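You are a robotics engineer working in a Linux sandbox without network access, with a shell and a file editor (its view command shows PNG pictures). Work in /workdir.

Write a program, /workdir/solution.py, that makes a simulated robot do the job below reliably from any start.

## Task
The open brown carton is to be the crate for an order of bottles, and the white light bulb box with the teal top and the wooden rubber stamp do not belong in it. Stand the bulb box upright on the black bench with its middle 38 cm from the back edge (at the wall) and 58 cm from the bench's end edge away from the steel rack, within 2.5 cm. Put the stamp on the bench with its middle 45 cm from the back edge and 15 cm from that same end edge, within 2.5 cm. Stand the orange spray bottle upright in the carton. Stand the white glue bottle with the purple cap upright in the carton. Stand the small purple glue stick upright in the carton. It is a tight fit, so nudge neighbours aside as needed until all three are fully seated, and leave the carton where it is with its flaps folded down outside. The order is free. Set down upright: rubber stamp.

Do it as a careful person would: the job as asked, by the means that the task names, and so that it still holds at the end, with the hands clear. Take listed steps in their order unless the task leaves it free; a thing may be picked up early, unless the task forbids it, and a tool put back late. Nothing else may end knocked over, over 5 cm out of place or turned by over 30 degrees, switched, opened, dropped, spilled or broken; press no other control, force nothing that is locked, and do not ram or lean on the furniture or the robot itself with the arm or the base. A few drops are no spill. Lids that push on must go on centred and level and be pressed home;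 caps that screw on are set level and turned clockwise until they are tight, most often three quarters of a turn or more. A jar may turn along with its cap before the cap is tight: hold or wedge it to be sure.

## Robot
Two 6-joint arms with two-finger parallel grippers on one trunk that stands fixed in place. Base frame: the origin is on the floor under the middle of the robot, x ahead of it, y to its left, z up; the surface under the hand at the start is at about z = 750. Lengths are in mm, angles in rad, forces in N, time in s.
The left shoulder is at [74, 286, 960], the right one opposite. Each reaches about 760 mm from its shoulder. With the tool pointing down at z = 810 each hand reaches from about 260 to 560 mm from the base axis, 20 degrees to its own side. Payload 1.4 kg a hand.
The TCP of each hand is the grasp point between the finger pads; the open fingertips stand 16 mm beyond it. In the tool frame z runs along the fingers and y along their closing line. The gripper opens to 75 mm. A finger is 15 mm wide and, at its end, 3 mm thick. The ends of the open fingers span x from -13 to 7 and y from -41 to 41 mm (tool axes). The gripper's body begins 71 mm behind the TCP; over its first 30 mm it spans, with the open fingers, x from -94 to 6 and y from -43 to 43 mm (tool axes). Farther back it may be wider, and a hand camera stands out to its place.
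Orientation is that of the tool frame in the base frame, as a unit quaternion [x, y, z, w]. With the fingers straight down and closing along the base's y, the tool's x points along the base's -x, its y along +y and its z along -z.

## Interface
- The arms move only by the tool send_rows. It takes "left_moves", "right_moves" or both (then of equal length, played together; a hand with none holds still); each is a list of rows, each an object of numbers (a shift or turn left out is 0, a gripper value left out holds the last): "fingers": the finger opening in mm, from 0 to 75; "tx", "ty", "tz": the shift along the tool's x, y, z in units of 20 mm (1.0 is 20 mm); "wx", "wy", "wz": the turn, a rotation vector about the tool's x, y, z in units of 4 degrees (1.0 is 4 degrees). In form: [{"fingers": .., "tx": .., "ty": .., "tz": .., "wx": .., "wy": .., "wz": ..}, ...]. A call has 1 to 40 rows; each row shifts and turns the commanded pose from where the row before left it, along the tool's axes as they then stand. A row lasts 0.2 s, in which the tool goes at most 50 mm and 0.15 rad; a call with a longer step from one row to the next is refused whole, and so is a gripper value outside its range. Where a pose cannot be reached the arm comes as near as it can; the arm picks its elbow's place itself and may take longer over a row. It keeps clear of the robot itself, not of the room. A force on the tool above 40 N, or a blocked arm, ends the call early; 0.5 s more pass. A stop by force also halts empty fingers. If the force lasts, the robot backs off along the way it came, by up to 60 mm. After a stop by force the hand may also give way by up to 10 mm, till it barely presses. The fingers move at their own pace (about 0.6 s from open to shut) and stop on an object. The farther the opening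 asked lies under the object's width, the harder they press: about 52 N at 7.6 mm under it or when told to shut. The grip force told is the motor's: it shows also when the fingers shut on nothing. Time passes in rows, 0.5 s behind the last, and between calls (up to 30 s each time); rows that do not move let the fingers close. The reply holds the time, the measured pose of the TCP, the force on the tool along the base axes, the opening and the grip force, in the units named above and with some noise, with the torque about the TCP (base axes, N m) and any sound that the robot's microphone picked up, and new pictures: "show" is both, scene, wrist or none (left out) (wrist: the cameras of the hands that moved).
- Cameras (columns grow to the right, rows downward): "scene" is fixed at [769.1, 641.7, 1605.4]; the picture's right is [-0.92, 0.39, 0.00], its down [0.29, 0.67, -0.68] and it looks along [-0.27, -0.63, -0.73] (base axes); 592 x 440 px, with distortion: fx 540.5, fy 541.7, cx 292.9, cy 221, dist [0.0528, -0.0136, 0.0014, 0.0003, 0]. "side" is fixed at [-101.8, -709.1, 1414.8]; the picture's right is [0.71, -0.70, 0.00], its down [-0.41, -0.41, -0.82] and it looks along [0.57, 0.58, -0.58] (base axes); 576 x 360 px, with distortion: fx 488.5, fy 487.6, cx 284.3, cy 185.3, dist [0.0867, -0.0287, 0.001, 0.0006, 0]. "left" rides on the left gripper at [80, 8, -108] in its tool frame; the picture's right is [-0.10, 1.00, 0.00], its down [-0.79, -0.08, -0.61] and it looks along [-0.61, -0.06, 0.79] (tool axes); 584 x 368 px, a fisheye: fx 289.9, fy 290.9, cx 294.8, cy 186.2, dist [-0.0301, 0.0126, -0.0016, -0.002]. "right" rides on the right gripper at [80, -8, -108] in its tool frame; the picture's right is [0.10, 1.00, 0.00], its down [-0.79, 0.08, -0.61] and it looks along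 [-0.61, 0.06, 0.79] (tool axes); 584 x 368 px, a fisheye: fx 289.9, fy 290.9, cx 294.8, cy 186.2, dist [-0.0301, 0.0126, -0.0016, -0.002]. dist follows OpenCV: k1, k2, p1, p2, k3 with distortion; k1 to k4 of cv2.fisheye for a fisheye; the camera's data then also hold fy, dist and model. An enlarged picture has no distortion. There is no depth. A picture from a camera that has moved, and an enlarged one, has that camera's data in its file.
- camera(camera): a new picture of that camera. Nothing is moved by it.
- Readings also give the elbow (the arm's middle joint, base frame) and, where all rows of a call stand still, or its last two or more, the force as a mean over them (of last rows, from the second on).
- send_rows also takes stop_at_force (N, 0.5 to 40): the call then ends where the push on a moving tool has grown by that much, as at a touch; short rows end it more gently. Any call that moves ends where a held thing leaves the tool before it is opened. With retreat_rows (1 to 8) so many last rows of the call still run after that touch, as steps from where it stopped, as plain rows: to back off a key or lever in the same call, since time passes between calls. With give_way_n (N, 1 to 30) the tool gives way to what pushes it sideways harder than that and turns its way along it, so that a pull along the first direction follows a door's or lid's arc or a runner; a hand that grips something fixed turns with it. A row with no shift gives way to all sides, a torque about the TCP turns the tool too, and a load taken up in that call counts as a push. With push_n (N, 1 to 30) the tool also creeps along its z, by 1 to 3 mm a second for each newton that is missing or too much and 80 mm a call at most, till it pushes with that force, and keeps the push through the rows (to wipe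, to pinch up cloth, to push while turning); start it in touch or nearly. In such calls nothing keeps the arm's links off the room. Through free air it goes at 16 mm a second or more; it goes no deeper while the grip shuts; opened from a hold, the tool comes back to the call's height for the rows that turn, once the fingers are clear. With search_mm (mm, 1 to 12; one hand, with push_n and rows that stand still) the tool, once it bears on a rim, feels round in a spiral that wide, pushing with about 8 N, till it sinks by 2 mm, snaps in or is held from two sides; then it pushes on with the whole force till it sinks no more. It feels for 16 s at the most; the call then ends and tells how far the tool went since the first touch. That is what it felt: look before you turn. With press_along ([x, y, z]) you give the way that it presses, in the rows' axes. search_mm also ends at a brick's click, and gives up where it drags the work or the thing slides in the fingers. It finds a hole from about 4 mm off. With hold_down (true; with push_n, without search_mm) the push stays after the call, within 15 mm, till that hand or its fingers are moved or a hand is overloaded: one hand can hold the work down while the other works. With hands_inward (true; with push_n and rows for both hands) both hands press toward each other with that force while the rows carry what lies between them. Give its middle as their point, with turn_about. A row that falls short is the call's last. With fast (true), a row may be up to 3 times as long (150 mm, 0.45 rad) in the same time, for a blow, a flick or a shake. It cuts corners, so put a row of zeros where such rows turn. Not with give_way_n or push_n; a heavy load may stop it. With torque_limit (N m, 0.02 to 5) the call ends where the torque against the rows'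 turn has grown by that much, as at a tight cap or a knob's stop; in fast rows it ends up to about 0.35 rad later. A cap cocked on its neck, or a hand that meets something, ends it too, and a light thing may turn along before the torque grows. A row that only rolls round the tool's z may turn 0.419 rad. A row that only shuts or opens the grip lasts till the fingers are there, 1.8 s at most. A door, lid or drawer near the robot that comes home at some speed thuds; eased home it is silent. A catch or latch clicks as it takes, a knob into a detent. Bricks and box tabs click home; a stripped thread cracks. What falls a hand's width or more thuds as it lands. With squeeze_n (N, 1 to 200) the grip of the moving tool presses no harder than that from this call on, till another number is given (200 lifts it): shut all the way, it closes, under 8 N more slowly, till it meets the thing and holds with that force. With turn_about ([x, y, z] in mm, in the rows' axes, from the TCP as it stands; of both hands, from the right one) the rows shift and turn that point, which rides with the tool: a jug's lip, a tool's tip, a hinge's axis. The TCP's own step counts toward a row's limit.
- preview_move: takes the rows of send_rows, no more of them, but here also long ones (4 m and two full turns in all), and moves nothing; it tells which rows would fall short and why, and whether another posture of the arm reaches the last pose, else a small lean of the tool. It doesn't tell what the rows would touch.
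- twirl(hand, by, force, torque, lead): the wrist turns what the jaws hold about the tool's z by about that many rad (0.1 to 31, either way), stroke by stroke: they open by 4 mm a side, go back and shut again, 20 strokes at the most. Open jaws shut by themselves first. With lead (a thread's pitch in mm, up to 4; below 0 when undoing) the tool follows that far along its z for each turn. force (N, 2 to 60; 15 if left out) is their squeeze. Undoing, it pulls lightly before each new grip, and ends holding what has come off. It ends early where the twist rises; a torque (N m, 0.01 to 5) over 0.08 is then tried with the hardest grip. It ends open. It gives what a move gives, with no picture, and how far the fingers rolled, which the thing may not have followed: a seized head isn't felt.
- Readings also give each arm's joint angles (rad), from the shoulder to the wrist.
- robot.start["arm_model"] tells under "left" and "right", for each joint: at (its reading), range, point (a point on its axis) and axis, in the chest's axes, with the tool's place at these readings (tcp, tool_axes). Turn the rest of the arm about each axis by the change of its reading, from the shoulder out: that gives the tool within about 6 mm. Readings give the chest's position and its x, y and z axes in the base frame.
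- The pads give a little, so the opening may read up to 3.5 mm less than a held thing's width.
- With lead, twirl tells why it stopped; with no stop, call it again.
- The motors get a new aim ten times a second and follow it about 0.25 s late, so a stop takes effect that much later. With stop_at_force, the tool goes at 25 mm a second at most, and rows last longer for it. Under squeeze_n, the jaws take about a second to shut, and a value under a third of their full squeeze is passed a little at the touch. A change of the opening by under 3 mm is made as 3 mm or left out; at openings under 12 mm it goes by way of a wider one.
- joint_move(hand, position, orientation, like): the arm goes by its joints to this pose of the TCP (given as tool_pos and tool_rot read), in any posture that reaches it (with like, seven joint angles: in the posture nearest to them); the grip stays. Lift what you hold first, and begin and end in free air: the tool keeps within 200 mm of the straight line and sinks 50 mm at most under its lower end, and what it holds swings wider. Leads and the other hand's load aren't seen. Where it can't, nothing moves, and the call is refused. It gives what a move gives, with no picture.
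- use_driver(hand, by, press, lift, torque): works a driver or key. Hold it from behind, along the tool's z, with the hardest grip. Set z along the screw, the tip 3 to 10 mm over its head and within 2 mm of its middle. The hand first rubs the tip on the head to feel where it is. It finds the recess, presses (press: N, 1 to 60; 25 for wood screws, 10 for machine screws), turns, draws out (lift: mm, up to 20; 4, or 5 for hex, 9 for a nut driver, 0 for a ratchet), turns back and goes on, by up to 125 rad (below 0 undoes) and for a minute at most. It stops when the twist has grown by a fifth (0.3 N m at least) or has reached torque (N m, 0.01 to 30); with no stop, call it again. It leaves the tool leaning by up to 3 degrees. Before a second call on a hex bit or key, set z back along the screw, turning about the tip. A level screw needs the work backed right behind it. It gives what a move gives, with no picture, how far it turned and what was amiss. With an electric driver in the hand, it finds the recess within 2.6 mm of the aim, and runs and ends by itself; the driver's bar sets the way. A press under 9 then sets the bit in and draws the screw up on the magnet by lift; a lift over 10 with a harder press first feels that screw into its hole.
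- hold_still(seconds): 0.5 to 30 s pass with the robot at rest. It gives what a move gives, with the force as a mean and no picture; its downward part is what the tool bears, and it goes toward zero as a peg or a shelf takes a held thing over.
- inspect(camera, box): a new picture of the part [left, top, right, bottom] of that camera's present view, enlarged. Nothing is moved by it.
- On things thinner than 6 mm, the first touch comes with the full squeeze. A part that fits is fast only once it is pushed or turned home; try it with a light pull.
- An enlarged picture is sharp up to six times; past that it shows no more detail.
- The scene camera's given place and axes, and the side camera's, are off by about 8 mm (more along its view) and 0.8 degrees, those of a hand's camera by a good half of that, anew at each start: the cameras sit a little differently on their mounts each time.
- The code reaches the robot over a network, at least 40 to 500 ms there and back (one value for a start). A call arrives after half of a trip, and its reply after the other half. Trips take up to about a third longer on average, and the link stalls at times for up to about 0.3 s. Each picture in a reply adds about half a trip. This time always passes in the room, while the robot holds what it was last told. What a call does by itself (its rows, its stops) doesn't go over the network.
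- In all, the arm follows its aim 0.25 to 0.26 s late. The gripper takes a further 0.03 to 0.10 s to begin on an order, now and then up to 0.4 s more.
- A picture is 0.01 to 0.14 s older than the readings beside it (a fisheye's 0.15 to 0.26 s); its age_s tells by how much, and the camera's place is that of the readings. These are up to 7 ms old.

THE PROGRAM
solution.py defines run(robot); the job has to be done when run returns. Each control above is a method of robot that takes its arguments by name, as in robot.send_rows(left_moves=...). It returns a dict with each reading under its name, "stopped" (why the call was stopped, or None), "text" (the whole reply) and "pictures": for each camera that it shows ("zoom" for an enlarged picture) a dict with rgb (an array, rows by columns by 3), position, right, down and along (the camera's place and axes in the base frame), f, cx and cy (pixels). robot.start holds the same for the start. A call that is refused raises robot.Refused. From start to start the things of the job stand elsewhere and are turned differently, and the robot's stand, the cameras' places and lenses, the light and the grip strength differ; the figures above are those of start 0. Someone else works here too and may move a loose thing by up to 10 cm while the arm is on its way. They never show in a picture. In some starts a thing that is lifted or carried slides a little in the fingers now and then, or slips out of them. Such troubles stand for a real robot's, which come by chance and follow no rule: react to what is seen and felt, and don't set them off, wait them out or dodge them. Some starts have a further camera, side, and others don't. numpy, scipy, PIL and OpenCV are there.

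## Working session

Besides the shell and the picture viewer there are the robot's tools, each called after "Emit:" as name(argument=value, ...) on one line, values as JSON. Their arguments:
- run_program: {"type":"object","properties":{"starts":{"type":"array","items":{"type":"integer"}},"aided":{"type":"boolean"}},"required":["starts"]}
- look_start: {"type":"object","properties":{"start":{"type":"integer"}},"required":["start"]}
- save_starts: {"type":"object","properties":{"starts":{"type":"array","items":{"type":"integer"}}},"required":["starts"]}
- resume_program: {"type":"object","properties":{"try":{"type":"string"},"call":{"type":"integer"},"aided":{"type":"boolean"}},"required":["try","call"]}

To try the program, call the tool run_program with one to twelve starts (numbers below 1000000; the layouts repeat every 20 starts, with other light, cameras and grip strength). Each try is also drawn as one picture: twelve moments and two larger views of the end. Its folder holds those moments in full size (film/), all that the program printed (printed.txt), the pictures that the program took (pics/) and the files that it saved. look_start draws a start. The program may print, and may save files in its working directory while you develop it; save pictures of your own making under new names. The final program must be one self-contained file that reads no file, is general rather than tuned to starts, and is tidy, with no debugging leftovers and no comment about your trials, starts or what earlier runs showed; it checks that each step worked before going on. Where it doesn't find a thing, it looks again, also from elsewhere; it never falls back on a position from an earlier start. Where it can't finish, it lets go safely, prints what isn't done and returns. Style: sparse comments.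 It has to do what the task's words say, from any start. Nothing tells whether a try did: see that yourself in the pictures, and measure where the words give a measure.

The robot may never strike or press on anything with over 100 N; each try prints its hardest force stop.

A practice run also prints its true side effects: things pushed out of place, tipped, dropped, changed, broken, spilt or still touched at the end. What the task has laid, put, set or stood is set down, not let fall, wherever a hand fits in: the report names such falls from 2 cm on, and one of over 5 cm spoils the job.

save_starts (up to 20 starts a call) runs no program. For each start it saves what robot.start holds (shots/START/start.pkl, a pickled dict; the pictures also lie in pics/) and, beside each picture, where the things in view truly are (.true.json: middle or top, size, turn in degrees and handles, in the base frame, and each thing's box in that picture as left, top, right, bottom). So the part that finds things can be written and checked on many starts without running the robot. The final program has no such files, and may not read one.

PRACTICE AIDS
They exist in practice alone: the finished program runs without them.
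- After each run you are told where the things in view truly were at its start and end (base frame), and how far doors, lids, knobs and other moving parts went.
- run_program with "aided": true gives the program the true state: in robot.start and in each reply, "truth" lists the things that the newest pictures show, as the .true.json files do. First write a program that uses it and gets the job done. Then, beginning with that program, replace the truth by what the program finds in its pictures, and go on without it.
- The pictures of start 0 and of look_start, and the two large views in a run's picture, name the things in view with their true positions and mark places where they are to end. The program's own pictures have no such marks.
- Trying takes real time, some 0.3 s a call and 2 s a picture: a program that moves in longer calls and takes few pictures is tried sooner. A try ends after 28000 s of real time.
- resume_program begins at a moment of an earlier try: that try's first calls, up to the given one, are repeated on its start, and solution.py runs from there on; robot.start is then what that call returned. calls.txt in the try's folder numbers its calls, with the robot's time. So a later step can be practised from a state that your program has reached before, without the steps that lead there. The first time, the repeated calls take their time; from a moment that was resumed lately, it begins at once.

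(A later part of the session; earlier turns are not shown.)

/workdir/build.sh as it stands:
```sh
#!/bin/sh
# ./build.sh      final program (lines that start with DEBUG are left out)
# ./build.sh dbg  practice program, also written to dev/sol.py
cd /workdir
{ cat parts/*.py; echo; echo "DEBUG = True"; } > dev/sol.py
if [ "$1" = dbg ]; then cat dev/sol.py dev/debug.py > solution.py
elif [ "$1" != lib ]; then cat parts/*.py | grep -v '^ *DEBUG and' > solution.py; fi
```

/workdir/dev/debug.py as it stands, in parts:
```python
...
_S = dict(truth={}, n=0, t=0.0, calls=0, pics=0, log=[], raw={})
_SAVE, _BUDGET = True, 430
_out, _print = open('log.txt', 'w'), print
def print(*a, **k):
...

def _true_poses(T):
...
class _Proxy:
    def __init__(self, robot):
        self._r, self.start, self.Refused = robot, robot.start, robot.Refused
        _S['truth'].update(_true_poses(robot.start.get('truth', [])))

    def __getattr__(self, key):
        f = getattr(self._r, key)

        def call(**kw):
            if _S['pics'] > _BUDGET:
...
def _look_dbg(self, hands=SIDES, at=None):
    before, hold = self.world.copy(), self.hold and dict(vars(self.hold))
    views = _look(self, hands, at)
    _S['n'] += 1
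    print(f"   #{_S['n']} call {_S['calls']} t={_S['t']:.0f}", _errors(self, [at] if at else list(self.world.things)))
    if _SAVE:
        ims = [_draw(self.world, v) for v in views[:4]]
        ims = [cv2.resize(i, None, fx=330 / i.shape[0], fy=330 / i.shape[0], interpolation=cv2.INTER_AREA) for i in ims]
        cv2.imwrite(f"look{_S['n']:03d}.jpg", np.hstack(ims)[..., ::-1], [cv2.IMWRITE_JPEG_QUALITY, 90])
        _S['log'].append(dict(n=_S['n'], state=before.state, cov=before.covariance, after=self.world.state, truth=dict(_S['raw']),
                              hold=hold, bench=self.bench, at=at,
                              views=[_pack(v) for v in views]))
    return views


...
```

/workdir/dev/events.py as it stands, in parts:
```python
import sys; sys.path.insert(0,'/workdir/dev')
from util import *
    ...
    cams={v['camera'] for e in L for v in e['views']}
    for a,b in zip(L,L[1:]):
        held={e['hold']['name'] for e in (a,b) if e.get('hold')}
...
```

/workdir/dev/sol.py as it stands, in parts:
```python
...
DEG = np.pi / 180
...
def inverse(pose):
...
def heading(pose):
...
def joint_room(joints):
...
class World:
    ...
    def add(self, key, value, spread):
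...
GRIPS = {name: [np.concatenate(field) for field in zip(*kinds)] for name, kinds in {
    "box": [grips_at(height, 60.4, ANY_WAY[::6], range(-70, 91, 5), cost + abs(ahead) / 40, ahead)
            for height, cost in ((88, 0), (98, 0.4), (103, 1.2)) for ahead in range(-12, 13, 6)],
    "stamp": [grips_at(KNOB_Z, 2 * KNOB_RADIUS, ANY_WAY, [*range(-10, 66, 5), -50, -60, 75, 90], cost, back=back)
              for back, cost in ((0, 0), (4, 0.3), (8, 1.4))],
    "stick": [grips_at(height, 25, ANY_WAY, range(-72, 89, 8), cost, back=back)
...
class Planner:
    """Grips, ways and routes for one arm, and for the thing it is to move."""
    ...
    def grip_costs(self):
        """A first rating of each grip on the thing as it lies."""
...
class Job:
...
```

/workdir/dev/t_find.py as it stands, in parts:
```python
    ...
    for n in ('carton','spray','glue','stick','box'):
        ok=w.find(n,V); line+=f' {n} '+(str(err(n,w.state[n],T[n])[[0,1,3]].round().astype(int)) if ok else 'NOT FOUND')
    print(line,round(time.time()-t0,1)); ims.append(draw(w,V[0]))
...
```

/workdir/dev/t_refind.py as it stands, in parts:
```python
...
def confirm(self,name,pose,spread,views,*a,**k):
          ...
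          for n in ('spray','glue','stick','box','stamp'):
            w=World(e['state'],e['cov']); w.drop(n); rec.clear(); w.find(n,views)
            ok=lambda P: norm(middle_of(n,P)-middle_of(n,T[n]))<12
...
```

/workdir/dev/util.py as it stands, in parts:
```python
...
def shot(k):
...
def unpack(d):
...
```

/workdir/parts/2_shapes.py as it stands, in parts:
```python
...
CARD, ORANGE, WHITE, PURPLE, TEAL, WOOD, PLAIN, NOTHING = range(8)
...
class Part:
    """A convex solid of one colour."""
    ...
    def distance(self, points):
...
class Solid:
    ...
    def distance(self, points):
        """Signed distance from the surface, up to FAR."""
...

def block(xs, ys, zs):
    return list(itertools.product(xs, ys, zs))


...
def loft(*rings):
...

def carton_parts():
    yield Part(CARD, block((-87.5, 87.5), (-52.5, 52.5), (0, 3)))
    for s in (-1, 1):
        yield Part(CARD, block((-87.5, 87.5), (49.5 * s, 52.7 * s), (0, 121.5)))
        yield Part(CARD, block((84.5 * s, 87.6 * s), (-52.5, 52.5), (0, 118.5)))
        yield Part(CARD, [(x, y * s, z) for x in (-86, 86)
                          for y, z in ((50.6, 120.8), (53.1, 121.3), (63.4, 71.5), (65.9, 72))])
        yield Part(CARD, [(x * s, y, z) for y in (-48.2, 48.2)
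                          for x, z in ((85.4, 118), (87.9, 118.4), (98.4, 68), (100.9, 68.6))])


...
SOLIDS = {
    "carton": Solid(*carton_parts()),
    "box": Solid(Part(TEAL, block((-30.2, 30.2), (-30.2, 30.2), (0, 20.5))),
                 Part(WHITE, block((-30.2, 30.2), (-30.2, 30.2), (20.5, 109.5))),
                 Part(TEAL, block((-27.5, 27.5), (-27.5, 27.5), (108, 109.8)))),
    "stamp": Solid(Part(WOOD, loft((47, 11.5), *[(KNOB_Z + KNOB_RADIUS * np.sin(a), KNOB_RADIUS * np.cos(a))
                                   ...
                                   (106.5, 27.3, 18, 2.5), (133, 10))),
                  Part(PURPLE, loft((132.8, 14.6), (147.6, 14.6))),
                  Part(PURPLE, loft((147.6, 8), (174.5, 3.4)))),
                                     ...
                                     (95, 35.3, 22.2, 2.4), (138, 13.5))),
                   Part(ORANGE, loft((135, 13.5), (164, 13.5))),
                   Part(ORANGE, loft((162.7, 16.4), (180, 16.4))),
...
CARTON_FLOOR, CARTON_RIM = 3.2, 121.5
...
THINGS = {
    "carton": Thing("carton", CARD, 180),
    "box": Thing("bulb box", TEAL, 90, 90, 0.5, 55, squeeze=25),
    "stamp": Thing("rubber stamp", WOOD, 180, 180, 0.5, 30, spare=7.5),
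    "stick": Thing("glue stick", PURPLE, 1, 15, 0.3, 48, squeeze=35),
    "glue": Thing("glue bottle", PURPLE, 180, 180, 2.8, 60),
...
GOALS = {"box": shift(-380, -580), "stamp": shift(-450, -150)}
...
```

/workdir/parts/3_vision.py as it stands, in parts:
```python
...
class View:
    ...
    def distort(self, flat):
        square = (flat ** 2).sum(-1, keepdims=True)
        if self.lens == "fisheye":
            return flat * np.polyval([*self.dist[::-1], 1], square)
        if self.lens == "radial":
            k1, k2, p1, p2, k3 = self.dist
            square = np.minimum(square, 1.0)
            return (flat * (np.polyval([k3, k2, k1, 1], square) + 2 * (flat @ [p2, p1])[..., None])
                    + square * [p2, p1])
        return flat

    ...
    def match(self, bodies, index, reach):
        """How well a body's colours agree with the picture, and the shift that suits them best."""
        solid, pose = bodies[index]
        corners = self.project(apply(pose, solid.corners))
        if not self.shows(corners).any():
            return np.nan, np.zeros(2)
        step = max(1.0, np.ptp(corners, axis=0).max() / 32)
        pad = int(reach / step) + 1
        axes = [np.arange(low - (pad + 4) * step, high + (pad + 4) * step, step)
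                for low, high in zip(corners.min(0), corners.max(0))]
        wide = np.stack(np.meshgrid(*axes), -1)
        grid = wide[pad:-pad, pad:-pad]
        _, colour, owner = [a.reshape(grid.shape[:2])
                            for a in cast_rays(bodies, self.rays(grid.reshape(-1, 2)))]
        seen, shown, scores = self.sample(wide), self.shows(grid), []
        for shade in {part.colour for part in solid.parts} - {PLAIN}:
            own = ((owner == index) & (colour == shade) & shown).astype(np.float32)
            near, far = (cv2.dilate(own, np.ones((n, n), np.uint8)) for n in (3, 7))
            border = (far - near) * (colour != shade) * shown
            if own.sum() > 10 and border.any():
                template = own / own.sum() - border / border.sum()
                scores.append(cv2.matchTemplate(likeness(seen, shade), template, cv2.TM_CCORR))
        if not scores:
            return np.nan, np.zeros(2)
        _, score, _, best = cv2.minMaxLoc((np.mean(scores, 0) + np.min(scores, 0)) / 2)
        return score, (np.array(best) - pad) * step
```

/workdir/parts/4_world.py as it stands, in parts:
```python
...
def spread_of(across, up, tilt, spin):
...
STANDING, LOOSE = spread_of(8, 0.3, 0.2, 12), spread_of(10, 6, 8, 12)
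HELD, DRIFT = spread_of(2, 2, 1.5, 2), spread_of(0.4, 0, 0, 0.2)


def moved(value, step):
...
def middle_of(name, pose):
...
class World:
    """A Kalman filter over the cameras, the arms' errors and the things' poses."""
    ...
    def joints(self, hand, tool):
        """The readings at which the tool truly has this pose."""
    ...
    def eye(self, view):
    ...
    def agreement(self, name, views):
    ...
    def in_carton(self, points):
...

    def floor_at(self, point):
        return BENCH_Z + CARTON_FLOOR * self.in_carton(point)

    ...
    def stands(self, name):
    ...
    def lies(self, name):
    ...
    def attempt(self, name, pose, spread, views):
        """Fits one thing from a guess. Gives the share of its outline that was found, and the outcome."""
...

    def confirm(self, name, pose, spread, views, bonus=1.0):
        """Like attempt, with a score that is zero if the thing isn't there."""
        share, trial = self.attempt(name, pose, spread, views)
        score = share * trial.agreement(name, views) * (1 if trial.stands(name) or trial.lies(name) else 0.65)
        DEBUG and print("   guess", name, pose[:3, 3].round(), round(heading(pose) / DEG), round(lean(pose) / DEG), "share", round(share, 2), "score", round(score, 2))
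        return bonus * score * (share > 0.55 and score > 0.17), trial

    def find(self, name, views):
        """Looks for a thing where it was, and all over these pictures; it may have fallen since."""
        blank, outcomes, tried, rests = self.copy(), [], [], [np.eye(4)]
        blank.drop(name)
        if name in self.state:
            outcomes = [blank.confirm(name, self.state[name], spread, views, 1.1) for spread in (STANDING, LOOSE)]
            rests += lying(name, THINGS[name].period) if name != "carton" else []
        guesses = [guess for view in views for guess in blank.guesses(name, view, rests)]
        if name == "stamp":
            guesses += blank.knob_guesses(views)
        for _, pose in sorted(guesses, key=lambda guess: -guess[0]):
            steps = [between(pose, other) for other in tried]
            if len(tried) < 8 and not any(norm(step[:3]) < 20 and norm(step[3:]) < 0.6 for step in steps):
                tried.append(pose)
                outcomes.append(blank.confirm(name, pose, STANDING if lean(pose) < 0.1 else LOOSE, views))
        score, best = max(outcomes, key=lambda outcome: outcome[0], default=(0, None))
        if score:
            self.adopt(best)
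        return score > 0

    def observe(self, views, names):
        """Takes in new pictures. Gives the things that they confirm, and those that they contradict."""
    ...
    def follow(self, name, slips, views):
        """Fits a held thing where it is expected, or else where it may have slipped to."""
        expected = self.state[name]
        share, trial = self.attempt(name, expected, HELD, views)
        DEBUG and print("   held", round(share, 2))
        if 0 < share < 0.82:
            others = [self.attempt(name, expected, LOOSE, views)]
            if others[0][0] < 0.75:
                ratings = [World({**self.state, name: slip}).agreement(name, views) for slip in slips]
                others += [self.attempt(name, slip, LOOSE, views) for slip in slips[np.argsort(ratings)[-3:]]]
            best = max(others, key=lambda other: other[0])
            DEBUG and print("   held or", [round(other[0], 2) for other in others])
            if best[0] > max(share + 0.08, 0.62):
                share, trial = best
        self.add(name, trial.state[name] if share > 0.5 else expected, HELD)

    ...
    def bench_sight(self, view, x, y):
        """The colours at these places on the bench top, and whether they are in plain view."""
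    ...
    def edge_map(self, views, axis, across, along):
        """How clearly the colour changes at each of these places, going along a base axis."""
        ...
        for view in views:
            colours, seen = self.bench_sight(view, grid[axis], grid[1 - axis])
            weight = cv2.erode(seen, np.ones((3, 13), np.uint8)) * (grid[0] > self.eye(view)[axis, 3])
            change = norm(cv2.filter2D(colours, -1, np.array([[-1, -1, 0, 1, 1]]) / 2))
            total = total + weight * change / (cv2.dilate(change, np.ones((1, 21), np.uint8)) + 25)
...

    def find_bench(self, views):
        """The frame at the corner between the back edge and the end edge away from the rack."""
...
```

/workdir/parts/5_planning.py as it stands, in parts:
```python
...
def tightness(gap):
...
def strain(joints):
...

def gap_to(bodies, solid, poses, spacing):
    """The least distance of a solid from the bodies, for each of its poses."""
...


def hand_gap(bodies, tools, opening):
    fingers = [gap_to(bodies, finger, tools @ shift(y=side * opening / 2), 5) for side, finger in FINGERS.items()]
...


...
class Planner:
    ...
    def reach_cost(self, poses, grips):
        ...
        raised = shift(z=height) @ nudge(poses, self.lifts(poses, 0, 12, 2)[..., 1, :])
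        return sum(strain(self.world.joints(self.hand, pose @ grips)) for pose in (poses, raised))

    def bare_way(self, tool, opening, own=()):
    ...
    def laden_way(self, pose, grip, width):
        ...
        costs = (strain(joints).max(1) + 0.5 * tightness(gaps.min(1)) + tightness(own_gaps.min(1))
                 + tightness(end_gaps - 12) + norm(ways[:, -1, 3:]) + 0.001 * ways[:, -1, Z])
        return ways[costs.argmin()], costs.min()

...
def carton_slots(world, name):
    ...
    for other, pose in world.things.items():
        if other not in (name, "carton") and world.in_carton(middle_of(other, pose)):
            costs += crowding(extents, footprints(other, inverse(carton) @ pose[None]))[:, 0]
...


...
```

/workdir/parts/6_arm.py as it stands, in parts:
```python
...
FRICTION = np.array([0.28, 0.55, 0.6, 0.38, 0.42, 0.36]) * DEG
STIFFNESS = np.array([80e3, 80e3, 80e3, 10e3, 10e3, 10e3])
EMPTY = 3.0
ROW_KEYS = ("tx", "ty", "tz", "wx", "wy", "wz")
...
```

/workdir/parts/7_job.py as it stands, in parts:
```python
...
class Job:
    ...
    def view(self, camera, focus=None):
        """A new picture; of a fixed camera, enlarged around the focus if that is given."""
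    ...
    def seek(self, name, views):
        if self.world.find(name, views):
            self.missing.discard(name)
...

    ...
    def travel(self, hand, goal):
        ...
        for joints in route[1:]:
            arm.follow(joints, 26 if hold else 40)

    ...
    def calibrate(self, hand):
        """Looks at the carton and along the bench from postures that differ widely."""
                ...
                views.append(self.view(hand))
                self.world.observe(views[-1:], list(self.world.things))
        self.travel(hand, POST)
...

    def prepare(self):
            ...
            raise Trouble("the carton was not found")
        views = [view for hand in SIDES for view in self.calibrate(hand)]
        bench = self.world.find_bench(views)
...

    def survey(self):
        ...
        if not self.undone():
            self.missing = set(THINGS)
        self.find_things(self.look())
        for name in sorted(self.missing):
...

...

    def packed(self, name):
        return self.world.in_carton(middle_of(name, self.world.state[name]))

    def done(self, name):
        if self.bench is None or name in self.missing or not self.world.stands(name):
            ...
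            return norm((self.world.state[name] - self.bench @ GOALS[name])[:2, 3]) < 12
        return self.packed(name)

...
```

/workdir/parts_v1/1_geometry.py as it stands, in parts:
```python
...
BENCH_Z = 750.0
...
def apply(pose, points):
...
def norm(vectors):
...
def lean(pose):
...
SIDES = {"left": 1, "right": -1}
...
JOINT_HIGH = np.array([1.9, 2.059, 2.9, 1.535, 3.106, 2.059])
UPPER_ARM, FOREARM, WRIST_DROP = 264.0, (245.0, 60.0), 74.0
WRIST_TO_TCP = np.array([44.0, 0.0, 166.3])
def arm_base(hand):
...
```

View /tmp/t.png

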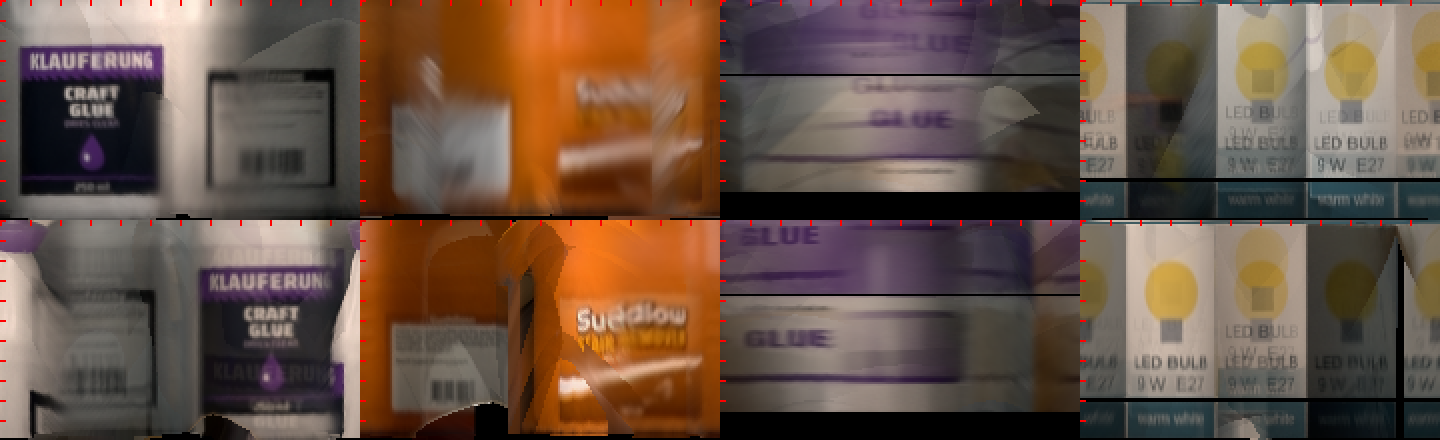

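```bash
cd /workdir && rm -rf parts_v2 && cp -r parts parts_v2 && cat > dev/edit.py <<'E'
def sub(path, old, new, count=1):
    s=open('/workdir/parts/'+path).read()
    assert s.count(old)>=1, (path, old)
    assert count!=1 or s.count(old)==1, ('many', path, old)
    open('/workdir/parts/'+path,'w').write(s.replace(old,new))
E
cat > /tmp/e.py <<'E'
import sys; sys.path.insert(0,'/workdir/dev')
from edit import sub
# labels
sub('2_shapes.py','''def carton_parts():''','''def label(xs, ys, *rings):
    """A printed stretch of a bottle's wall, whose colour tells nothing."""
    return Part(PLAIN, np.clip(loft(*rings), [xs[0], ys[0], 0], [xs[1], ys[1], np.inf]))


def carton_parts():''')
sub('2_shapes.py','''                  Part(PURPLE, loft((132.8, 14.6), (147.6, 14.6))),''','''                  label((-31, 31), (-22, 22), (12, 33.4, 21.4, 2.7), (88, 33.4, 21.4, 2.7)),
                  Part(PURPLE, loft((132.8, 14.6), (147.6, 14.6))),''')
sub('2_shapes.py','''                   Part(ORANGE, loft((135, 13.5), (164, 13.5))),''','''                   label((-33, 33), (0, 27), (11, 41.3, 26.4, 2.6), (61, 41.3, 26.4, 2.6)),
                   Part(ORANGE, loft((135, 13.5), (164, 13.5))),''')
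sub('3_vision.py','''            border = (far - near) * (colour != shade) * shown
''','''            border = (far - near) * (colour != shade) * ((owner != index) | (colour != PLAIN)) * shown
''')
sub('3_vision.py','''            return flat * np.polyval([*self.dist[::-1], 1], square)''','''            return flat * np.polyval([*self.dist[::-1], 1], np.minimum(square, 2.3))''')
# finding
sub('4_world.py','''    def confirm(self, name, pose, spread, views, bonus=1.0):
        """Like attempt, with a score that is zero if the thing isn't there."""
        share, trial = self.attempt(name, pose, spread, views)
        score = share * trial.agreement(name, views) * (1 if trial.stands(name) or trial.lies(name) else 0.65)
''','''    def confirm(self, name, pose, spread, views, known, bonus=1.0):
        """Like attempt, with a score that is zero if the thing isn't there."""
        share, trial = self.attempt(name, pose, spread, views)
        score = share * trial.agreement(name, views) * (1 if trial.stands(name) or trial.lies(name) else 0.65)
        others = [(SOLIDS[other], trial.state[other]) for other in known if other != name]
        apart = gap_to(others, SOLIDS[name], trial.state[name], 6) > -7
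        least = 0.4 if name == "stamp" and not trial.packed(name) else 0.17
''')
sub('4_world.py','''        return bonus * score * (share > 0.55 and score > 0.17), trial

    def find(self, name, views):''','''        return bonus * score * (apart and share > 0.55 and score > least), trial

    def find(self, name, views, known):''')
sub('4_world.py','''            outcomes = [blank.confirm(name, self.state[name], spread, views, 1.1) for spread in (STANDING, LOOSE)]''',
'''            outcomes = [blank.confirm(name, self.state[name], spread, views, known, 1.1)
                        for spread in (STANDING, LOOSE)]''')
sub('4_world.py','''STANDING if lean(pose) < 0.1 else LOOSE, views))''','''STANDING if lean(pose) < 0.1 else LOOSE, views, known))''')
sub('4_world.py','''    def floor_at(self, point):''','''    def packed(self, name):
        return name in self.state and self.in_carton(middle_of(name, self.state[name]))

    def floor_at(self, point):''')
sub('4_world.py','''        if 0 < share < 0.82:
''','''        dim = self.packed(name) and middle_of(name, expected)[Z] < BENCH_Z + CARTON_RIM
        if 0 < share < 0.75 and not dim:
''')
sub('4_world.py','''max(share + 0.08, 0.62)''','''max(share + 0.1, 0.65)''')
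sub('4_world.py','''            colours, seen = self.bench_sight(view, grid[axis], grid[1 - axis])
            weight = cv2.erode(seen, np.ones((3, 13), np.uint8)) * (grid[0] > self.eye(view)[axis, 3])
''','''            eye = self.eye(view)[:3, 3] - [0, 0, BENCH_Z]
            pixel = ((grid[0] - eye[axis]) ** 2 + eye[Z] ** 2) / (eye[Z] * view.focal[0])
            places = grid[0] - BLOOM * pixel, grid[1]
            colours, seen = self.bench_sight(view, places[axis], places[1 - axis])
            weight = cv2.erode(seen, np.ones((3, 13), np.uint8)) * (grid[0] > eye[axis])
''')
sub('4_world.py','''HELD, DRIFT = spread_of(2, 2, 1.5, 2), spread_of(0.4, 0, 0, 0.2)
''','''HELD, DRIFT = spread_of(2, 2, 1.5, 2), spread_of(0.4, 0, 0, 0.2)
BLOOM = 1.0  # pixels by which a light background eats into the dark bench
''')
# gap_to is needed by the world too
s=open('/workdir/parts/5_planning.py').read()
a=s.index('def gap_to('); b=s.index('def hand_gap(')
g=s[a:b]; open('/workdir/parts/5_planning.py','w').write(s[:a]+s[b:])
sub('2_shapes.py','def block(xs, ys, zs):',g+'def block(xs, ys, zs):')
sub('5_planning.py','''world.in_carton(middle_of(other, pose)):''','''world.packed(other):''')
# sag
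sub('5_planning.py','''        return sum(strain(self.world.joints(self.hand, pose @ grips)) for pose in (poses, raised))
''','''        strains = sum(strain(self.world.joints(self.hand, pose @ grips)) for pose in (poses, raised))
        return strains + self.sag_cost(poses, grips)

    def sag_cost(self, poses, grips):
        """A load held far out from the wrist and the shoulder bends the arm too much."""
        thing = THINGS[self.name]
        load = apply(poses, np.array([[0, 0, thing.balance_z]]))[..., 0, :2]
        wrist = apply(poses @ grips, -WRIST_TO_TCP[None])[..., 0, :2]
        sag = thing.weight * (norm(load - wrist) ** 2 / STIFFNESS[-1]
                              + 1.4 * norm(load - arm_base(self.hand)[:2]) ** 2 / STIFFNESS[0])
        return (sag / 42) ** 4
''')
sub('5_planning.py','''                 + tightness(end_gaps - 12) + norm(ways[:, -1, 3:]) + 0.001 * ways[:, -1, Z])''',
'''                 + tightness(end_gaps - 12) + self.sag_cost(poses, grip).max(1)
                 + 150 * norm(ways[:, -1, 3:]) / ways[:, -1, Z] + 0.001 * ways[:, -1, Z])''')
sub('6_arm.py','''STIFFNESS = np.array([80e3, 80e3, 80e3, 10e3, 10e3, 10e3])
''','')
sub('1_geometry.py','''UPPER_ARM, FOREARM''','''STIFFNESS = np.array([80e3, 80e3, 80e3, 10e3, 10e3, 10e3])
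UPPER_ARM, FOREARM''')
# job
sub('7_job.py','''        if self.world.find(name, views):''','''        if self.world.find(name, views, set(self.world.things) - self.missing):''')
sub('7_job.py','''            arm.follow(joints, 26 if hold else 40)''','''            arm.follow(joints, 28 - 2 * arm.weight if hold else 40)''')
sub('7_job.py','''                self.world.observe(views[-1:], list(self.world.things))''','''                self.missing -= self.world.observe(views[-1:], list(self.world.things))[0]''')
sub('7_job.py','''        views = [view for hand in SIDES for view in self.calibrate(hand)]''','''        self.missing = set(THINGS)
        views = [view for hand in SIDES for view in self.calibrate(hand)]''')
sub('7_job.py','''    def packed(self, name):
        return self.world.in_carton(middle_of(name, self.world.state[name]))

''','')
s=open('/workdir/parts/7_job.py').read().replace('self.packed(','self.world.packed('); open('/workdir/parts/7_job.py','w').write(s)
sub('7_job.py','''        in_the_way = [name for name in undone if self.world.packed(name)]
        detours = []
        for name in in_the_way + [name for name in undone if name not in in_the_way]:
''','''        in_the_way = [name for name in undone if self.world.packed(name)]
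        if any(name not in self.world.state or self.world.packed(name) for name in GOALS):
            undone = [name for name in undone if name in GOALS]
        detours = []
        for name in in_the_way + [name for name in undone if name not in in_the_way]:
''')
E
python /tmp/e.py && ./build.sh lib && sed -i 's/w.find(n,views)/w.find(n,views,set(w.things))/' dev/t_refind.py && sed -i 's/w.find(n,V)/w.find(n,V,set(w.things))/' dev/t_find.py
export OMP_NUM_THREADS=1 OPENBLAS_NUM_THREADS=1
(python dev/t_refind.py 010_start{27,33,42,43} > /tmp/p1.txt 2>&1 &); python dev/t_refind.py 010_start{45,46,48,58} > /tmp/p2.txt 2>&1; sleep 15; cat /tmp/p1.txt /tmp/p2.txt
```

```text
start27 #1   spr 38/0   glu 50/0   sti 65/0   box*52/0   sta* 0/0   | spr 36/0   glu 49/0   sti 63/0   box*40/0   sta* 0/0   |
start27 #38  spr 38/0   glu 51/0   sti 68/0   box 48/0   sta 85/0   | spr 34/0   glu 50/0   sti 59/0   box 42/0   sta 72/-0  |
start27 #73  spr*54/0   glu* 0/0   sti* 0/0   box 50/0   sta 84/0   | spr*45/0   glu*67/0   sti*53/0   box 45/0   sta 56/-0  |
start33 #1   spr 37/21  glu 40/0   sti 57/0   box*32/0   sta*51/0   | spr 34/0   glu 53/0   sti 67/0   box*36/0   sta*43/0   |
start33 #20  spr 37/21  glu 42/0   sti 58/0   box 42/0   sta 82/0   | spr 35/18  glu 54/0   sti 60/0   box 45/0   sta 67/0   |
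start33 #53  spr*35/0   glu* 0/0   sti* 0/0   box 40/0   sta 81/0   | spr*41/0   glu*70/0   sti*50/0   box 42/0   sta 69/0   |
start42 #1   spr 49/28  glu 53/0   sti 64/19  box* 0/0   sta*38/0   | spr 36/0   glu 50/0   sti 64/0   box*36/0   sta*40/0   |
start42 #29  spr 50/28  glu 53/0   sti 65/0   box 46/0   sta 87/0   | spr 38/0   glu 49/0   sti 68/0   box 43/0   sta 64/0   |
start42 #71  spr*48/27  glu* 0/0   sti* 0/0   box 43/0   sta 87/0   | spr*44/0   glu*85/0   sti*77/0   box 41/0   sta 75/0   |
start43 #1   spr 48/28  glu 43/0   sti 54/0   box*47/0   sta*34/0   | spr 48/25  glu 41/0   sti 40/0   box*33/0   sta*34/0   |
start43 #51  spr 49/29  glu 44/0   sti 67/0   box 50/0   sta 84/0   | spr 46/26  glu 46/0   sti 62/0   box 47/0   sta 79/0   |
start43 #92  spr*60/35  glu*63/0   sti* 0/0   box 48/0   sta 85/0   | spr*43/0   glu*69/0   sti*52/0   box 46/0   sta 76/0   |
start45 #1   spr 61/28  glu 29/0   sti 47/0   box*55/0   sta* 0/0   | spr 52/0   glu 53/0   sti 55/0   box*45/0   sta* 0/0   |
start45 #31  spr 61/27  glu 30/0   sti*65/0   box 34/0   sta 61/0   | spr 59/36  glu 49/0   sti*61/0   box 36/0   sta 66/0   |
start45 #55  spr*33/23  glu*73/0   sti* 0/0   box 35/0   sta 61/0   | spr*47/0   glu*79/0   sti*70/0   box 46/0   sta 70/0   |
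start46 #1   spr 38/0   glu 38/0   sti 59/0   box* 0/0   sta*37/0   | spr 34/0   glu 40/0   sti 61/0   box* 0/0   sta*40/0   |
start46 #38  spr 38/0   glu 37/0   sti 61/0   box 43/0   sta 81/0   | spr 43/26  glu 36/0   sti 48/0   box 38/0   sta 73/0   |
start46 #93  spr*63/0   glu*74/0   sti* 0/0   box 42/0   sta 81/0   | spr*45/0   glu*76/0   sti*50/0   box 42/0   sta 71/0   |
start48 #1   spr 42/0   glu 51/0   sti 69/0   box*28/0   sta*29/0   | spr 28/0   glu 35/0   sti 67/0   box*33/0   sta*37/0   |
start48 #29  spr 41/0   glu 52/0   sti 71/0   box 52/0   sta 81/0   | spr 29/0   glu 38/0   sti 68/0   box 33/0   sta 63/0   |
start48 #62  spr*61/0   glu*52/0   sti* 0/0   box 52/0   sta 81/0   | spr*43/0   glu*69/0   sti*64/0   box 31/0   sta 72/0   |
start58 #1   spr 57/0   glu 59/0   sti 65/0   box*27/0   sta*32/0   | spr 60/32  glu 55/0   sti 64/0   box*33/0   sta*25/0   |
start58 #11  spr 59/22  glu 59/0   sti 65/0   box 54/0   sta*25/0   | spr 61/32  glu 53/0   sti 65/0   box 47/0   sta* 0/0   |
start58 #49  spr 59/22  glu*75/0   sti*18/0   box 52/0   sta*31/0   | spr 57/31  glu*77/0   sti*20/0   box 45/0   sta*28/0   |
```

```bash
cd /workdir && cat > /tmp/e.py <<'E'
import sys; sys.path.insert(0,'/workdir/dev')
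from edit import sub
sub('4_world.py','''        others = [(SOLIDS[other], trial.state[other]) for other in known if other != name]
        apart = gap_to(others, SOLIDS[name], trial.state[name], 6) > -7
''','''        middle = middle_of(name, trial.state[name])[None]
        apart = all(SOLIDS[other].distance(apply(inverse(trial.state[other]), middle)) > 5
                    for other in known - {name})
''')
s=open('/workdir/parts/2_shapes.py').read()
a=s.index('def gap_to('); b=s.index('def block(')
g=s[a:b]; open('/workdir/parts/2_shapes.py','w').write(s[:a]+s[b:])
sub('5_planning.py','def hand_gap(',g+'def hand_gap(')
E
python /tmp/e.py && ./build.sh lib; cat > /tmp/a.py <<'E'
import sys; sys.path.insert(0,'dev')
from util import *
for run in sys.argv[1:]:
    L=load(run); e=[e for e in L if e['n']==0][0]; w=World(e['state'],e['cov']); V=[unpack(v) for v in e['views']]
    w.find_bench(V)
E
export OMP_NUM_THREADS=1 OPENBLAS_NUM_THREADS=1
python /tmp/a.py 010_start{27,33,42,43,45,46,48,58} | cut -c1-70; python dev/t_refind.py 010_start{42,46,58} | grep '#1 '
(python dev/t_plan.py 0 1 2 3 4 5 6 7 8 9 > /tmp/p1.txt 2>&1 &) ; python dev/t_plan.py 10 11 12 13 14 15 16 17 18 19 > /tmp/p2.txt 2>&1; sleep 30; cat /tmp/p1.txt /tmp/p2.txt | sed 's/ r[0-9][0-9]//g; s/\[[^]]*\]//g'
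```

```text
   bench 568.9999999999999 402.0 0.0 scores 29.7 24.8
   bench 569.0 402.0 0.5 scores 30.1 29.5
   bench 568.9999999999999 402.0 0.0 scores 35.8 27.6
   bench 563.0 402.0 -0.25 scores 37.0 28.6
   bench 566.0 402.0 0.0 scores 39.8 24.7
   bench 569.0 402.0 -0.25 scores 28.5 27.7
   bench 572.0 405.0 -0.25 scores 25.2 23.2
   bench 568.9999999999999 402.00000000000006 0.5 scores 27.5 25.7
start42 #1   spr 49/28  glu 53/0   sti 64/19  box*35/0   sta*38/0   | spr 36/0   glu 50/0   sti 64/0   box*36/0   sta*40/0   |
start46 #1   spr 38/0   glu 38/0   sti 59/0   box*42/0   sta*37/0   | spr 34/0   glu 40/0   sti 61/0   box*37/0   sta*40/0   |
start58 #1   spr 57/0   glu 59/0   sti 65/0   box*27/0   sta*32/0   | spr 60/32  glu 55/0   sti 64/0   box*33/0   sta*25/0   |
0 box r 5.1+0.7 t25 z103 | stamp l 1.9+0.9 t25 z62 | stick r 0.4+2.6 t0 z76  | glue r 0.3+1.5 t24 z144  | spray r 1.1+2.3 t40 z209   12
1 box r 5.4+1.4 t30 z103 | stamp l 1.9+0.9 t20 z62 | stick l 0.6+2.4 t40 z76  | glue r 0.4+1.8 t40 z143  | spray l 0.3+2.3 t35 z209   10
2 box lP 5.0+4.9 t20 z98 | stamp l 1.8+0.9 t25 z62 | box r 1.4+0.8 t70 z88 | stick rP 0.5+5.7 t56 z76 | stick l 1.4+3.7 t56 z86  | glue l 0.6+1.4 t40 z143  | spray l 0.4+2.2 t40 z209   26
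3 box r 5.4+0.9 t30 z103 | stamp l 2.1+0.9 t20 z62 | stick r 0.7+3.4 t0 z86  | glue r 0.4+1.8 t32 z144  | spray l 0.4+2.4 t40 z209   9
4 box r 6.7+1.4 t40 z103 | stamp l 1.8+0.9 t25 z62 | stick l 2.3+2.2 t48 z91  | glue r 0.4+1.8 t40 z143  | spray r 3.5+2.5 t65 z209   9
5 box r 5.1+0.7 t25 z103 | stamp l 1.9+1.4 t25 z62 | stick r 0.4+4.0 t40 z76  | glue r 0.4+1.5 t32 z144  | spray r 0.9+1.9 t45 z209   10
6 box lP 5.2+4.6 t20 z98 | stamp l 1.8+0.9 t25 z62 | box r 1.2+0.8 t45 z88 | stick rP 0.4+5.7 t40 z76 | stick l 0.8+2.4 t40 z86  | glue r 0.4+2.2 t40 z143  | spray r 4.6+3.2 t80 z209   18
7 box lP 5.0+4.6 t20 z98 | stamp l 1.8+0.9 t25 z62 | box r 1.4+0.8 t45 z88 | stick rP 0.7+6.0 t56 z76 | stick l 0.8+2.4 t48 z86  | glue l 0.6+1.6 t40 z143  | spray l 0.4+2.2 t50 z209   14
8 box lP 5.2+4.4 t20 z98 | stamp l 1.8+0.9 t25 z62 | box r 1.1+0.7 t55 z88 | stick rP 0.3+5.6 t24 z76 | stick l 0.5+3.5 t40 z76  | glue r 0.5+1.9 t40 z143  | spray l 0.5+2.3 t45 z209   15
9 box lP 9.7+10.6 t35 z103 | stamp l 9.1+1.3 t30 z69 | box r 1.0+11.5 t50 z88 | stick rP 2.9+6.5 t72 z87 | stick r 0.4+2.8 t40 z76  | glue r 0.3+1.7 t32 z144  | spray l 0.6+3.1 t50 z209   17
10 box r 5.2+0.7 t25 z103 | stamp l 2.0+0.9 t20 z62 | stick r 0.4+3.3 t0 z76  | glue r 0.4+1.6 t32 z144  | spray r 1.1+1.8 t45 z209   14
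11 box r 5.2+0.8 t25 z103 | stamp l 1.8+0.9 t25 z62 | stick l 1.0+3.5 t40 z86  | glue r 0.4+1.8 t24 z144  | spray l 0.3+2.1 t35 z209   11
12 box r 5.3+0.7 t30 z103 | stamp l 1.9+0.9 t25 z62 | stick r 1.1+2.7 t0 z86  | glue r 0.3+1.7 t24 z144  | spray r 1.3+2.7 t45 z209   8
13 box r 7.9+0.8 t40 z103 | stamp l 3.5+1.5 t25 z62 | stick r 0.6+2.2 t40 z86  | glue r 0.4+1.7 t32 z144  | spray l 0.6+3.3 t45 z209   10
14 box r 5.4+0.9 t30 z103 | stamp l 1.8+0.9 t25 z62 | stick l 0.6+2.6 t48 z76  | glue r 0.3+1.8 t32 z144  | spray l 0.3+2.3 t35 z209   9
15 box r 4.8+0.7 t10 z98 | stamp l 1.9+0.9 t25 z62 | stick r 0.4+2.4 t0 z76  | glue r 0.3+1.8 t16 z144  | spray l 0.4+2.1 t35 z209   11
16 box r 5.3+0.7 t30 z103 | stamp l 2.0+0.9 t25 z62 | stick r 0.4+2.3 t40 z76  | glue r 0.3+1.6 t24 z144  | spray l 0.4+3.0 t35 z209   10
17 box r 5.4+1.5 t30 z103 | stamp l 1.8+0.9 t25 z62 | stick r 0.5+3.9 t40 z76  | glue l 0.6+2.0 t32 z144  | spray l 0.3+2.1 t30 z209   10
18 box rP 5.2+4.5 t25 z103 | stamp lP 2.1+4.3 t25 z62 | box r 1.0+0.7 t55 z88 | stamp l 0.9+0.8 t45 z62 | stick rP 0.3+5.8 t24 z76 | stick l 0.5+2.4 t40 z76  | glue r 0.4+2.0 t40 z143  | spray l 1.0+2.9 t45 z209   17
19 box rP 5.6+4.4 t30 z103 | stamp lP 1.9+4.3 t25 z62 | box r 1.6+0.8 t60 z88 | stamp l 0.7+0.7 t35 z62 | stick rP 0.4+11.8 t48 z76 | stick l 0.4+3.2 t40 z76  | glue r 0.4+1.8 t48 z143  | spray l 0.5+2.7 t45 z209   16
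```

```bash
cd /workdir && cat > /tmp/a.py <<'E'
import sys; sys.path.insert(0,'dev')
from util import *
sol.DEBUG=False
class R: pass
for k in (4,6,0,10,12,18):
    d,T=shot(k); r=R(); r.start=d; job=Job(r); w=job.world
    for n,P in T.items(): w.add(n,P,spread_of(1,1,1,1))
    print(k,T['spray'][:2,3],round(heading(T['spray'])/DEG))
    G,W,Lk=GRIPS['spray']
    for h in SIDES:
        pl=Planner(w,h,[],'spray'); c=pl.grip_costs(); j=w.joints(h,T['spray']@G); room=joint_room(j)
        o=np.argsort(c)[:3]
        print('  ',h,[(int(i),round(180-lean(G[i])/DEG),int(G[i][2,3]),round(c[i],1),round(float(pl.sag_cost(T['spray'],G[i])),1)) for i in o], 'room head grips',room[:42].max().round(2))
    print('   left',w.joints('left',T['spray']@G[[4,8,12,25,29,33]]))
E
python /tmp/a.py | sed 's/np.float64//g'
```

```text
4 [455.7  251.85] 71
   left [(8, 20, 209, (0.2), 0.0), (9, 25, 209, (0.2), 0.0), (7, 15, 209, (0.2), 0.0)] room head grips 0.27
   right [(16, 60, 209, (2.8), 2.3), (17, 65, 209, (3.2), 2.5), (20, 80, 209, (4.7), 3.3)] room head grips 0.87
   left [[ 0.02  0.55  1.2   1.39  1.57  1.26]
 [ 0.16  0.47  1.31  1.3   1.91  1.39]
 [ 0.31  0.46  1.39  1.28  2.27  1.54]
 [ 0.23  0.47  1.33  1.35  1.57 -1.67]
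 [ 0.08  0.55  1.19  1.49  1.23 -1.83]
 [-0.05  0.7   1.01  1.73  0.93 -2.05]]
6 [417.87 285.75] -84
   left [(7, 15, 209, (0.2), 0.0), (8, 20, 209, (0.2), 0.0), (6, 10, 209, (0.2), 0.0)] room head grips 0.29
   right [(40, 75, 209, (4.1), 3.3), (41, 80, 209, (4.4), 3.6), (39, 70, 209, (4.9), 3.0)] room head grips 0.5
   left [[ 0.16  0.37  1.47  1.3   1.57 -1.31]
 [-0.    0.31  1.52  1.27  1.22 -1.46]
 [-0.17  0.34  1.55  1.3   0.87 -1.65]
 [-0.08  0.32  1.54  1.29  1.57  1.59]
 [ 0.08  0.36  1.46  1.39  1.91  1.77]
 [ 0.23  0.49  1.35  1.57  2.22  2.  ]]
0 [264.11 205.54] 52
   left [(6, 10, 209, (0.2), 0.0), (7, 15, 209, (0.2), 0.0), (5, 5, 209, (0.2), 0.0)] room head grips 0.32
   right [(10, 30, 209, (0.7), 0.2), (11, 35, 209, (0.7), 0.3), (12, 40, 209, (0.7), 0.3)] room head grips 0.67
   left [[ 0.25 -0.12  2.02  1.24  1.57  1.16]
 [ 0.5  -0.21  2.07  1.22  1.92  1.4 ]
 [ 0.76 -0.17  2.11  1.29  2.26  1.7 ]
 [ 0.63 -0.2   2.09  1.25  1.57 -1.6 ]
 [ 0.37 -0.13  2.01  1.37  1.24 -1.88]
 [ 0.15  0.04  1.93  1.56  0.98 -2.21]]
10 [371.24 193.64] 67
   left [(6, 10, 209, (0.2), 0.0), (7, 15, 209, (0.2), 0.0), (5, 5, 209, (0.2), 0.0)] room head grips 0.29
   right [(12, 40, 209, (0.8), 0.5), (13, 45, 209, (0.9), 0.6), (14, 50, 209, (1.0), 0.6)] room head grips 0.95
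   left [[ 0.2   0.24  1.64  1.26  1.57  1.37]
 [ 0.38  0.21  1.65  1.27  1.92  1.54]
 [ 0.55  0.27  1.65  1.35  2.26  1.77]
 [ 0.46  0.22  1.67  1.26  1.57 -1.51]
 [ 0.28  0.24  1.62  1.32  1.22 -1.7 ]
 [ 0.11  0.34  1.56  1.48  0.91 -1.94]]
12 [321.13 232.91] -103
   left [(27, 10, 209, (0.2), 0.0), (7, 15, 209, (0.2), 0.0), (6, 10, 209, (0.2), 0.0)] room head grips 0.3
   right [(33, 40, 209, (1.0), 0.6), (34, 45, 209, (1.0), 0.6), (35, 50, 209, (1.1), 0.7)] room head grips 0.86
   left [[ 0.41  0.01  1.9   1.23  1.57 -1.39]
 [ 0.19 -0.    1.89  1.26  1.22 -1.61]
 [-0.02  0.09  1.87  1.39  0.9  -1.88]
 [ 0.09  0.    1.9   1.23  1.57  1.43]
 [ 0.31  0.    1.88  1.28  1.92  1.66]
 [ 0.51  0.11  1.84  1.42  2.23  1.94]]
18 [357.36 265.54] -116
   left [(28, 15, 209, (0.1), 0.0), (29, 20, 209, (0.1), 0.0), (27, 10, 209, (0.1), 0.0)] room head grips 0.42
   right [(35, 50, 209, (1.6), 1.2), (36, 55, 209, (1.8), 1.3), (37, 60, 209, (2.0), 1.5)] room head grips 0.82
   left [[ 0.26  0.06  1.84  1.23  1.57 -1.76]
 [ 0.07  0.16  1.71  1.4   1.25 -1.98]
 [-0.09  0.35  1.57  1.64  0.99 -2.24]
 [-0.02  0.17  1.72  1.25  1.57  1.1 ]
 [ 0.17  0.06  1.83  1.15  1.9   1.26]
 [ 0.36  0.03  1.92  1.11  2.27  1.45]]
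```

```bash
cd /workdir && cat > /tmp/e.py <<'E'
import sys; sys.path.insert(0,'/workdir/dev')
from edit import sub
sub('5_planning.py','(sag / 42) ** 4','(sag / 42) ** 6')
s=open('/workdir/dev/debug.py').read()
s=s.replace('''        _S['truth'].update(_true_poses(robot.start.get('truth', [])))
''','''        _S['truth'].update(_true_poses(robot.start.get('truth', [])))
        _S['first'] = dict(_S['raw'])
        if _NOSIDE and int(robot.start['pictures']['scene']['f'] * 10) % _NOSIDE == 0:
            self.start = dict(robot.start, pictures={k: v for k, v in robot.start['pictures'].items() if k != 'side'})
        print('   NOTE cameras', list(robot.start['pictures']), list(self.start['pictures']))
''').replace("_SAVE, _BUDGET = True, 430","_SAVE, _BUDGET, _NOSIDE = True, 430, 2").replace("hold=hold, bench=self.bench, at=at,","hold=hold, bench=self.bench, at=at, first=_S['first'],")
open('/workdir/dev/debug.py','w').write(s)
s=open('/workdir/dev/events.py').read()
s=s.replace("    for a,b in zip(L,L[1:]):","""    for n,t in L[0].get('first',{}).items():
        d=np.array(L[0]['truth'][n]['centre'])-t['centre']
        if norm(d)>4: out.append(f"early {n} jumps {d.round()}")
    for a,b in zip(L,L[1:]):""")
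open('/workdir/dev/events.py','w').write(s)
E
python /tmp/e.py; ./build.sh dbg; export OMP_NUM_THREADS=1 OPENBLAS_NUM_THREADS=1; python dev/t_plan.py 4 6 | sed 's/ r[0-9][0-9]//g; s/\[[^]]*\]//g'
```

```text
4 box r 6.7+1.4 t40 z103 | stamp l 1.8+0.9 t25 z62 | stick l 2.3+1.7 t48 z91  | glue r 0.4+1.5 t32 z144  | spray r 8.2+2.3 t60 z209   13
6 box lP 5.2+4.6 t20 z98 | stamp l 1.8+0.9 t25 z62 | box r 1.0+0.8 t45 z88 | stick rP 0.4+6.0 t40 z76 | stick l 0.9+2.4 t40 z86  | glue r 0.4+1.7 t32 z144  | spray r 8.1+3.5 t75 z209   17
```

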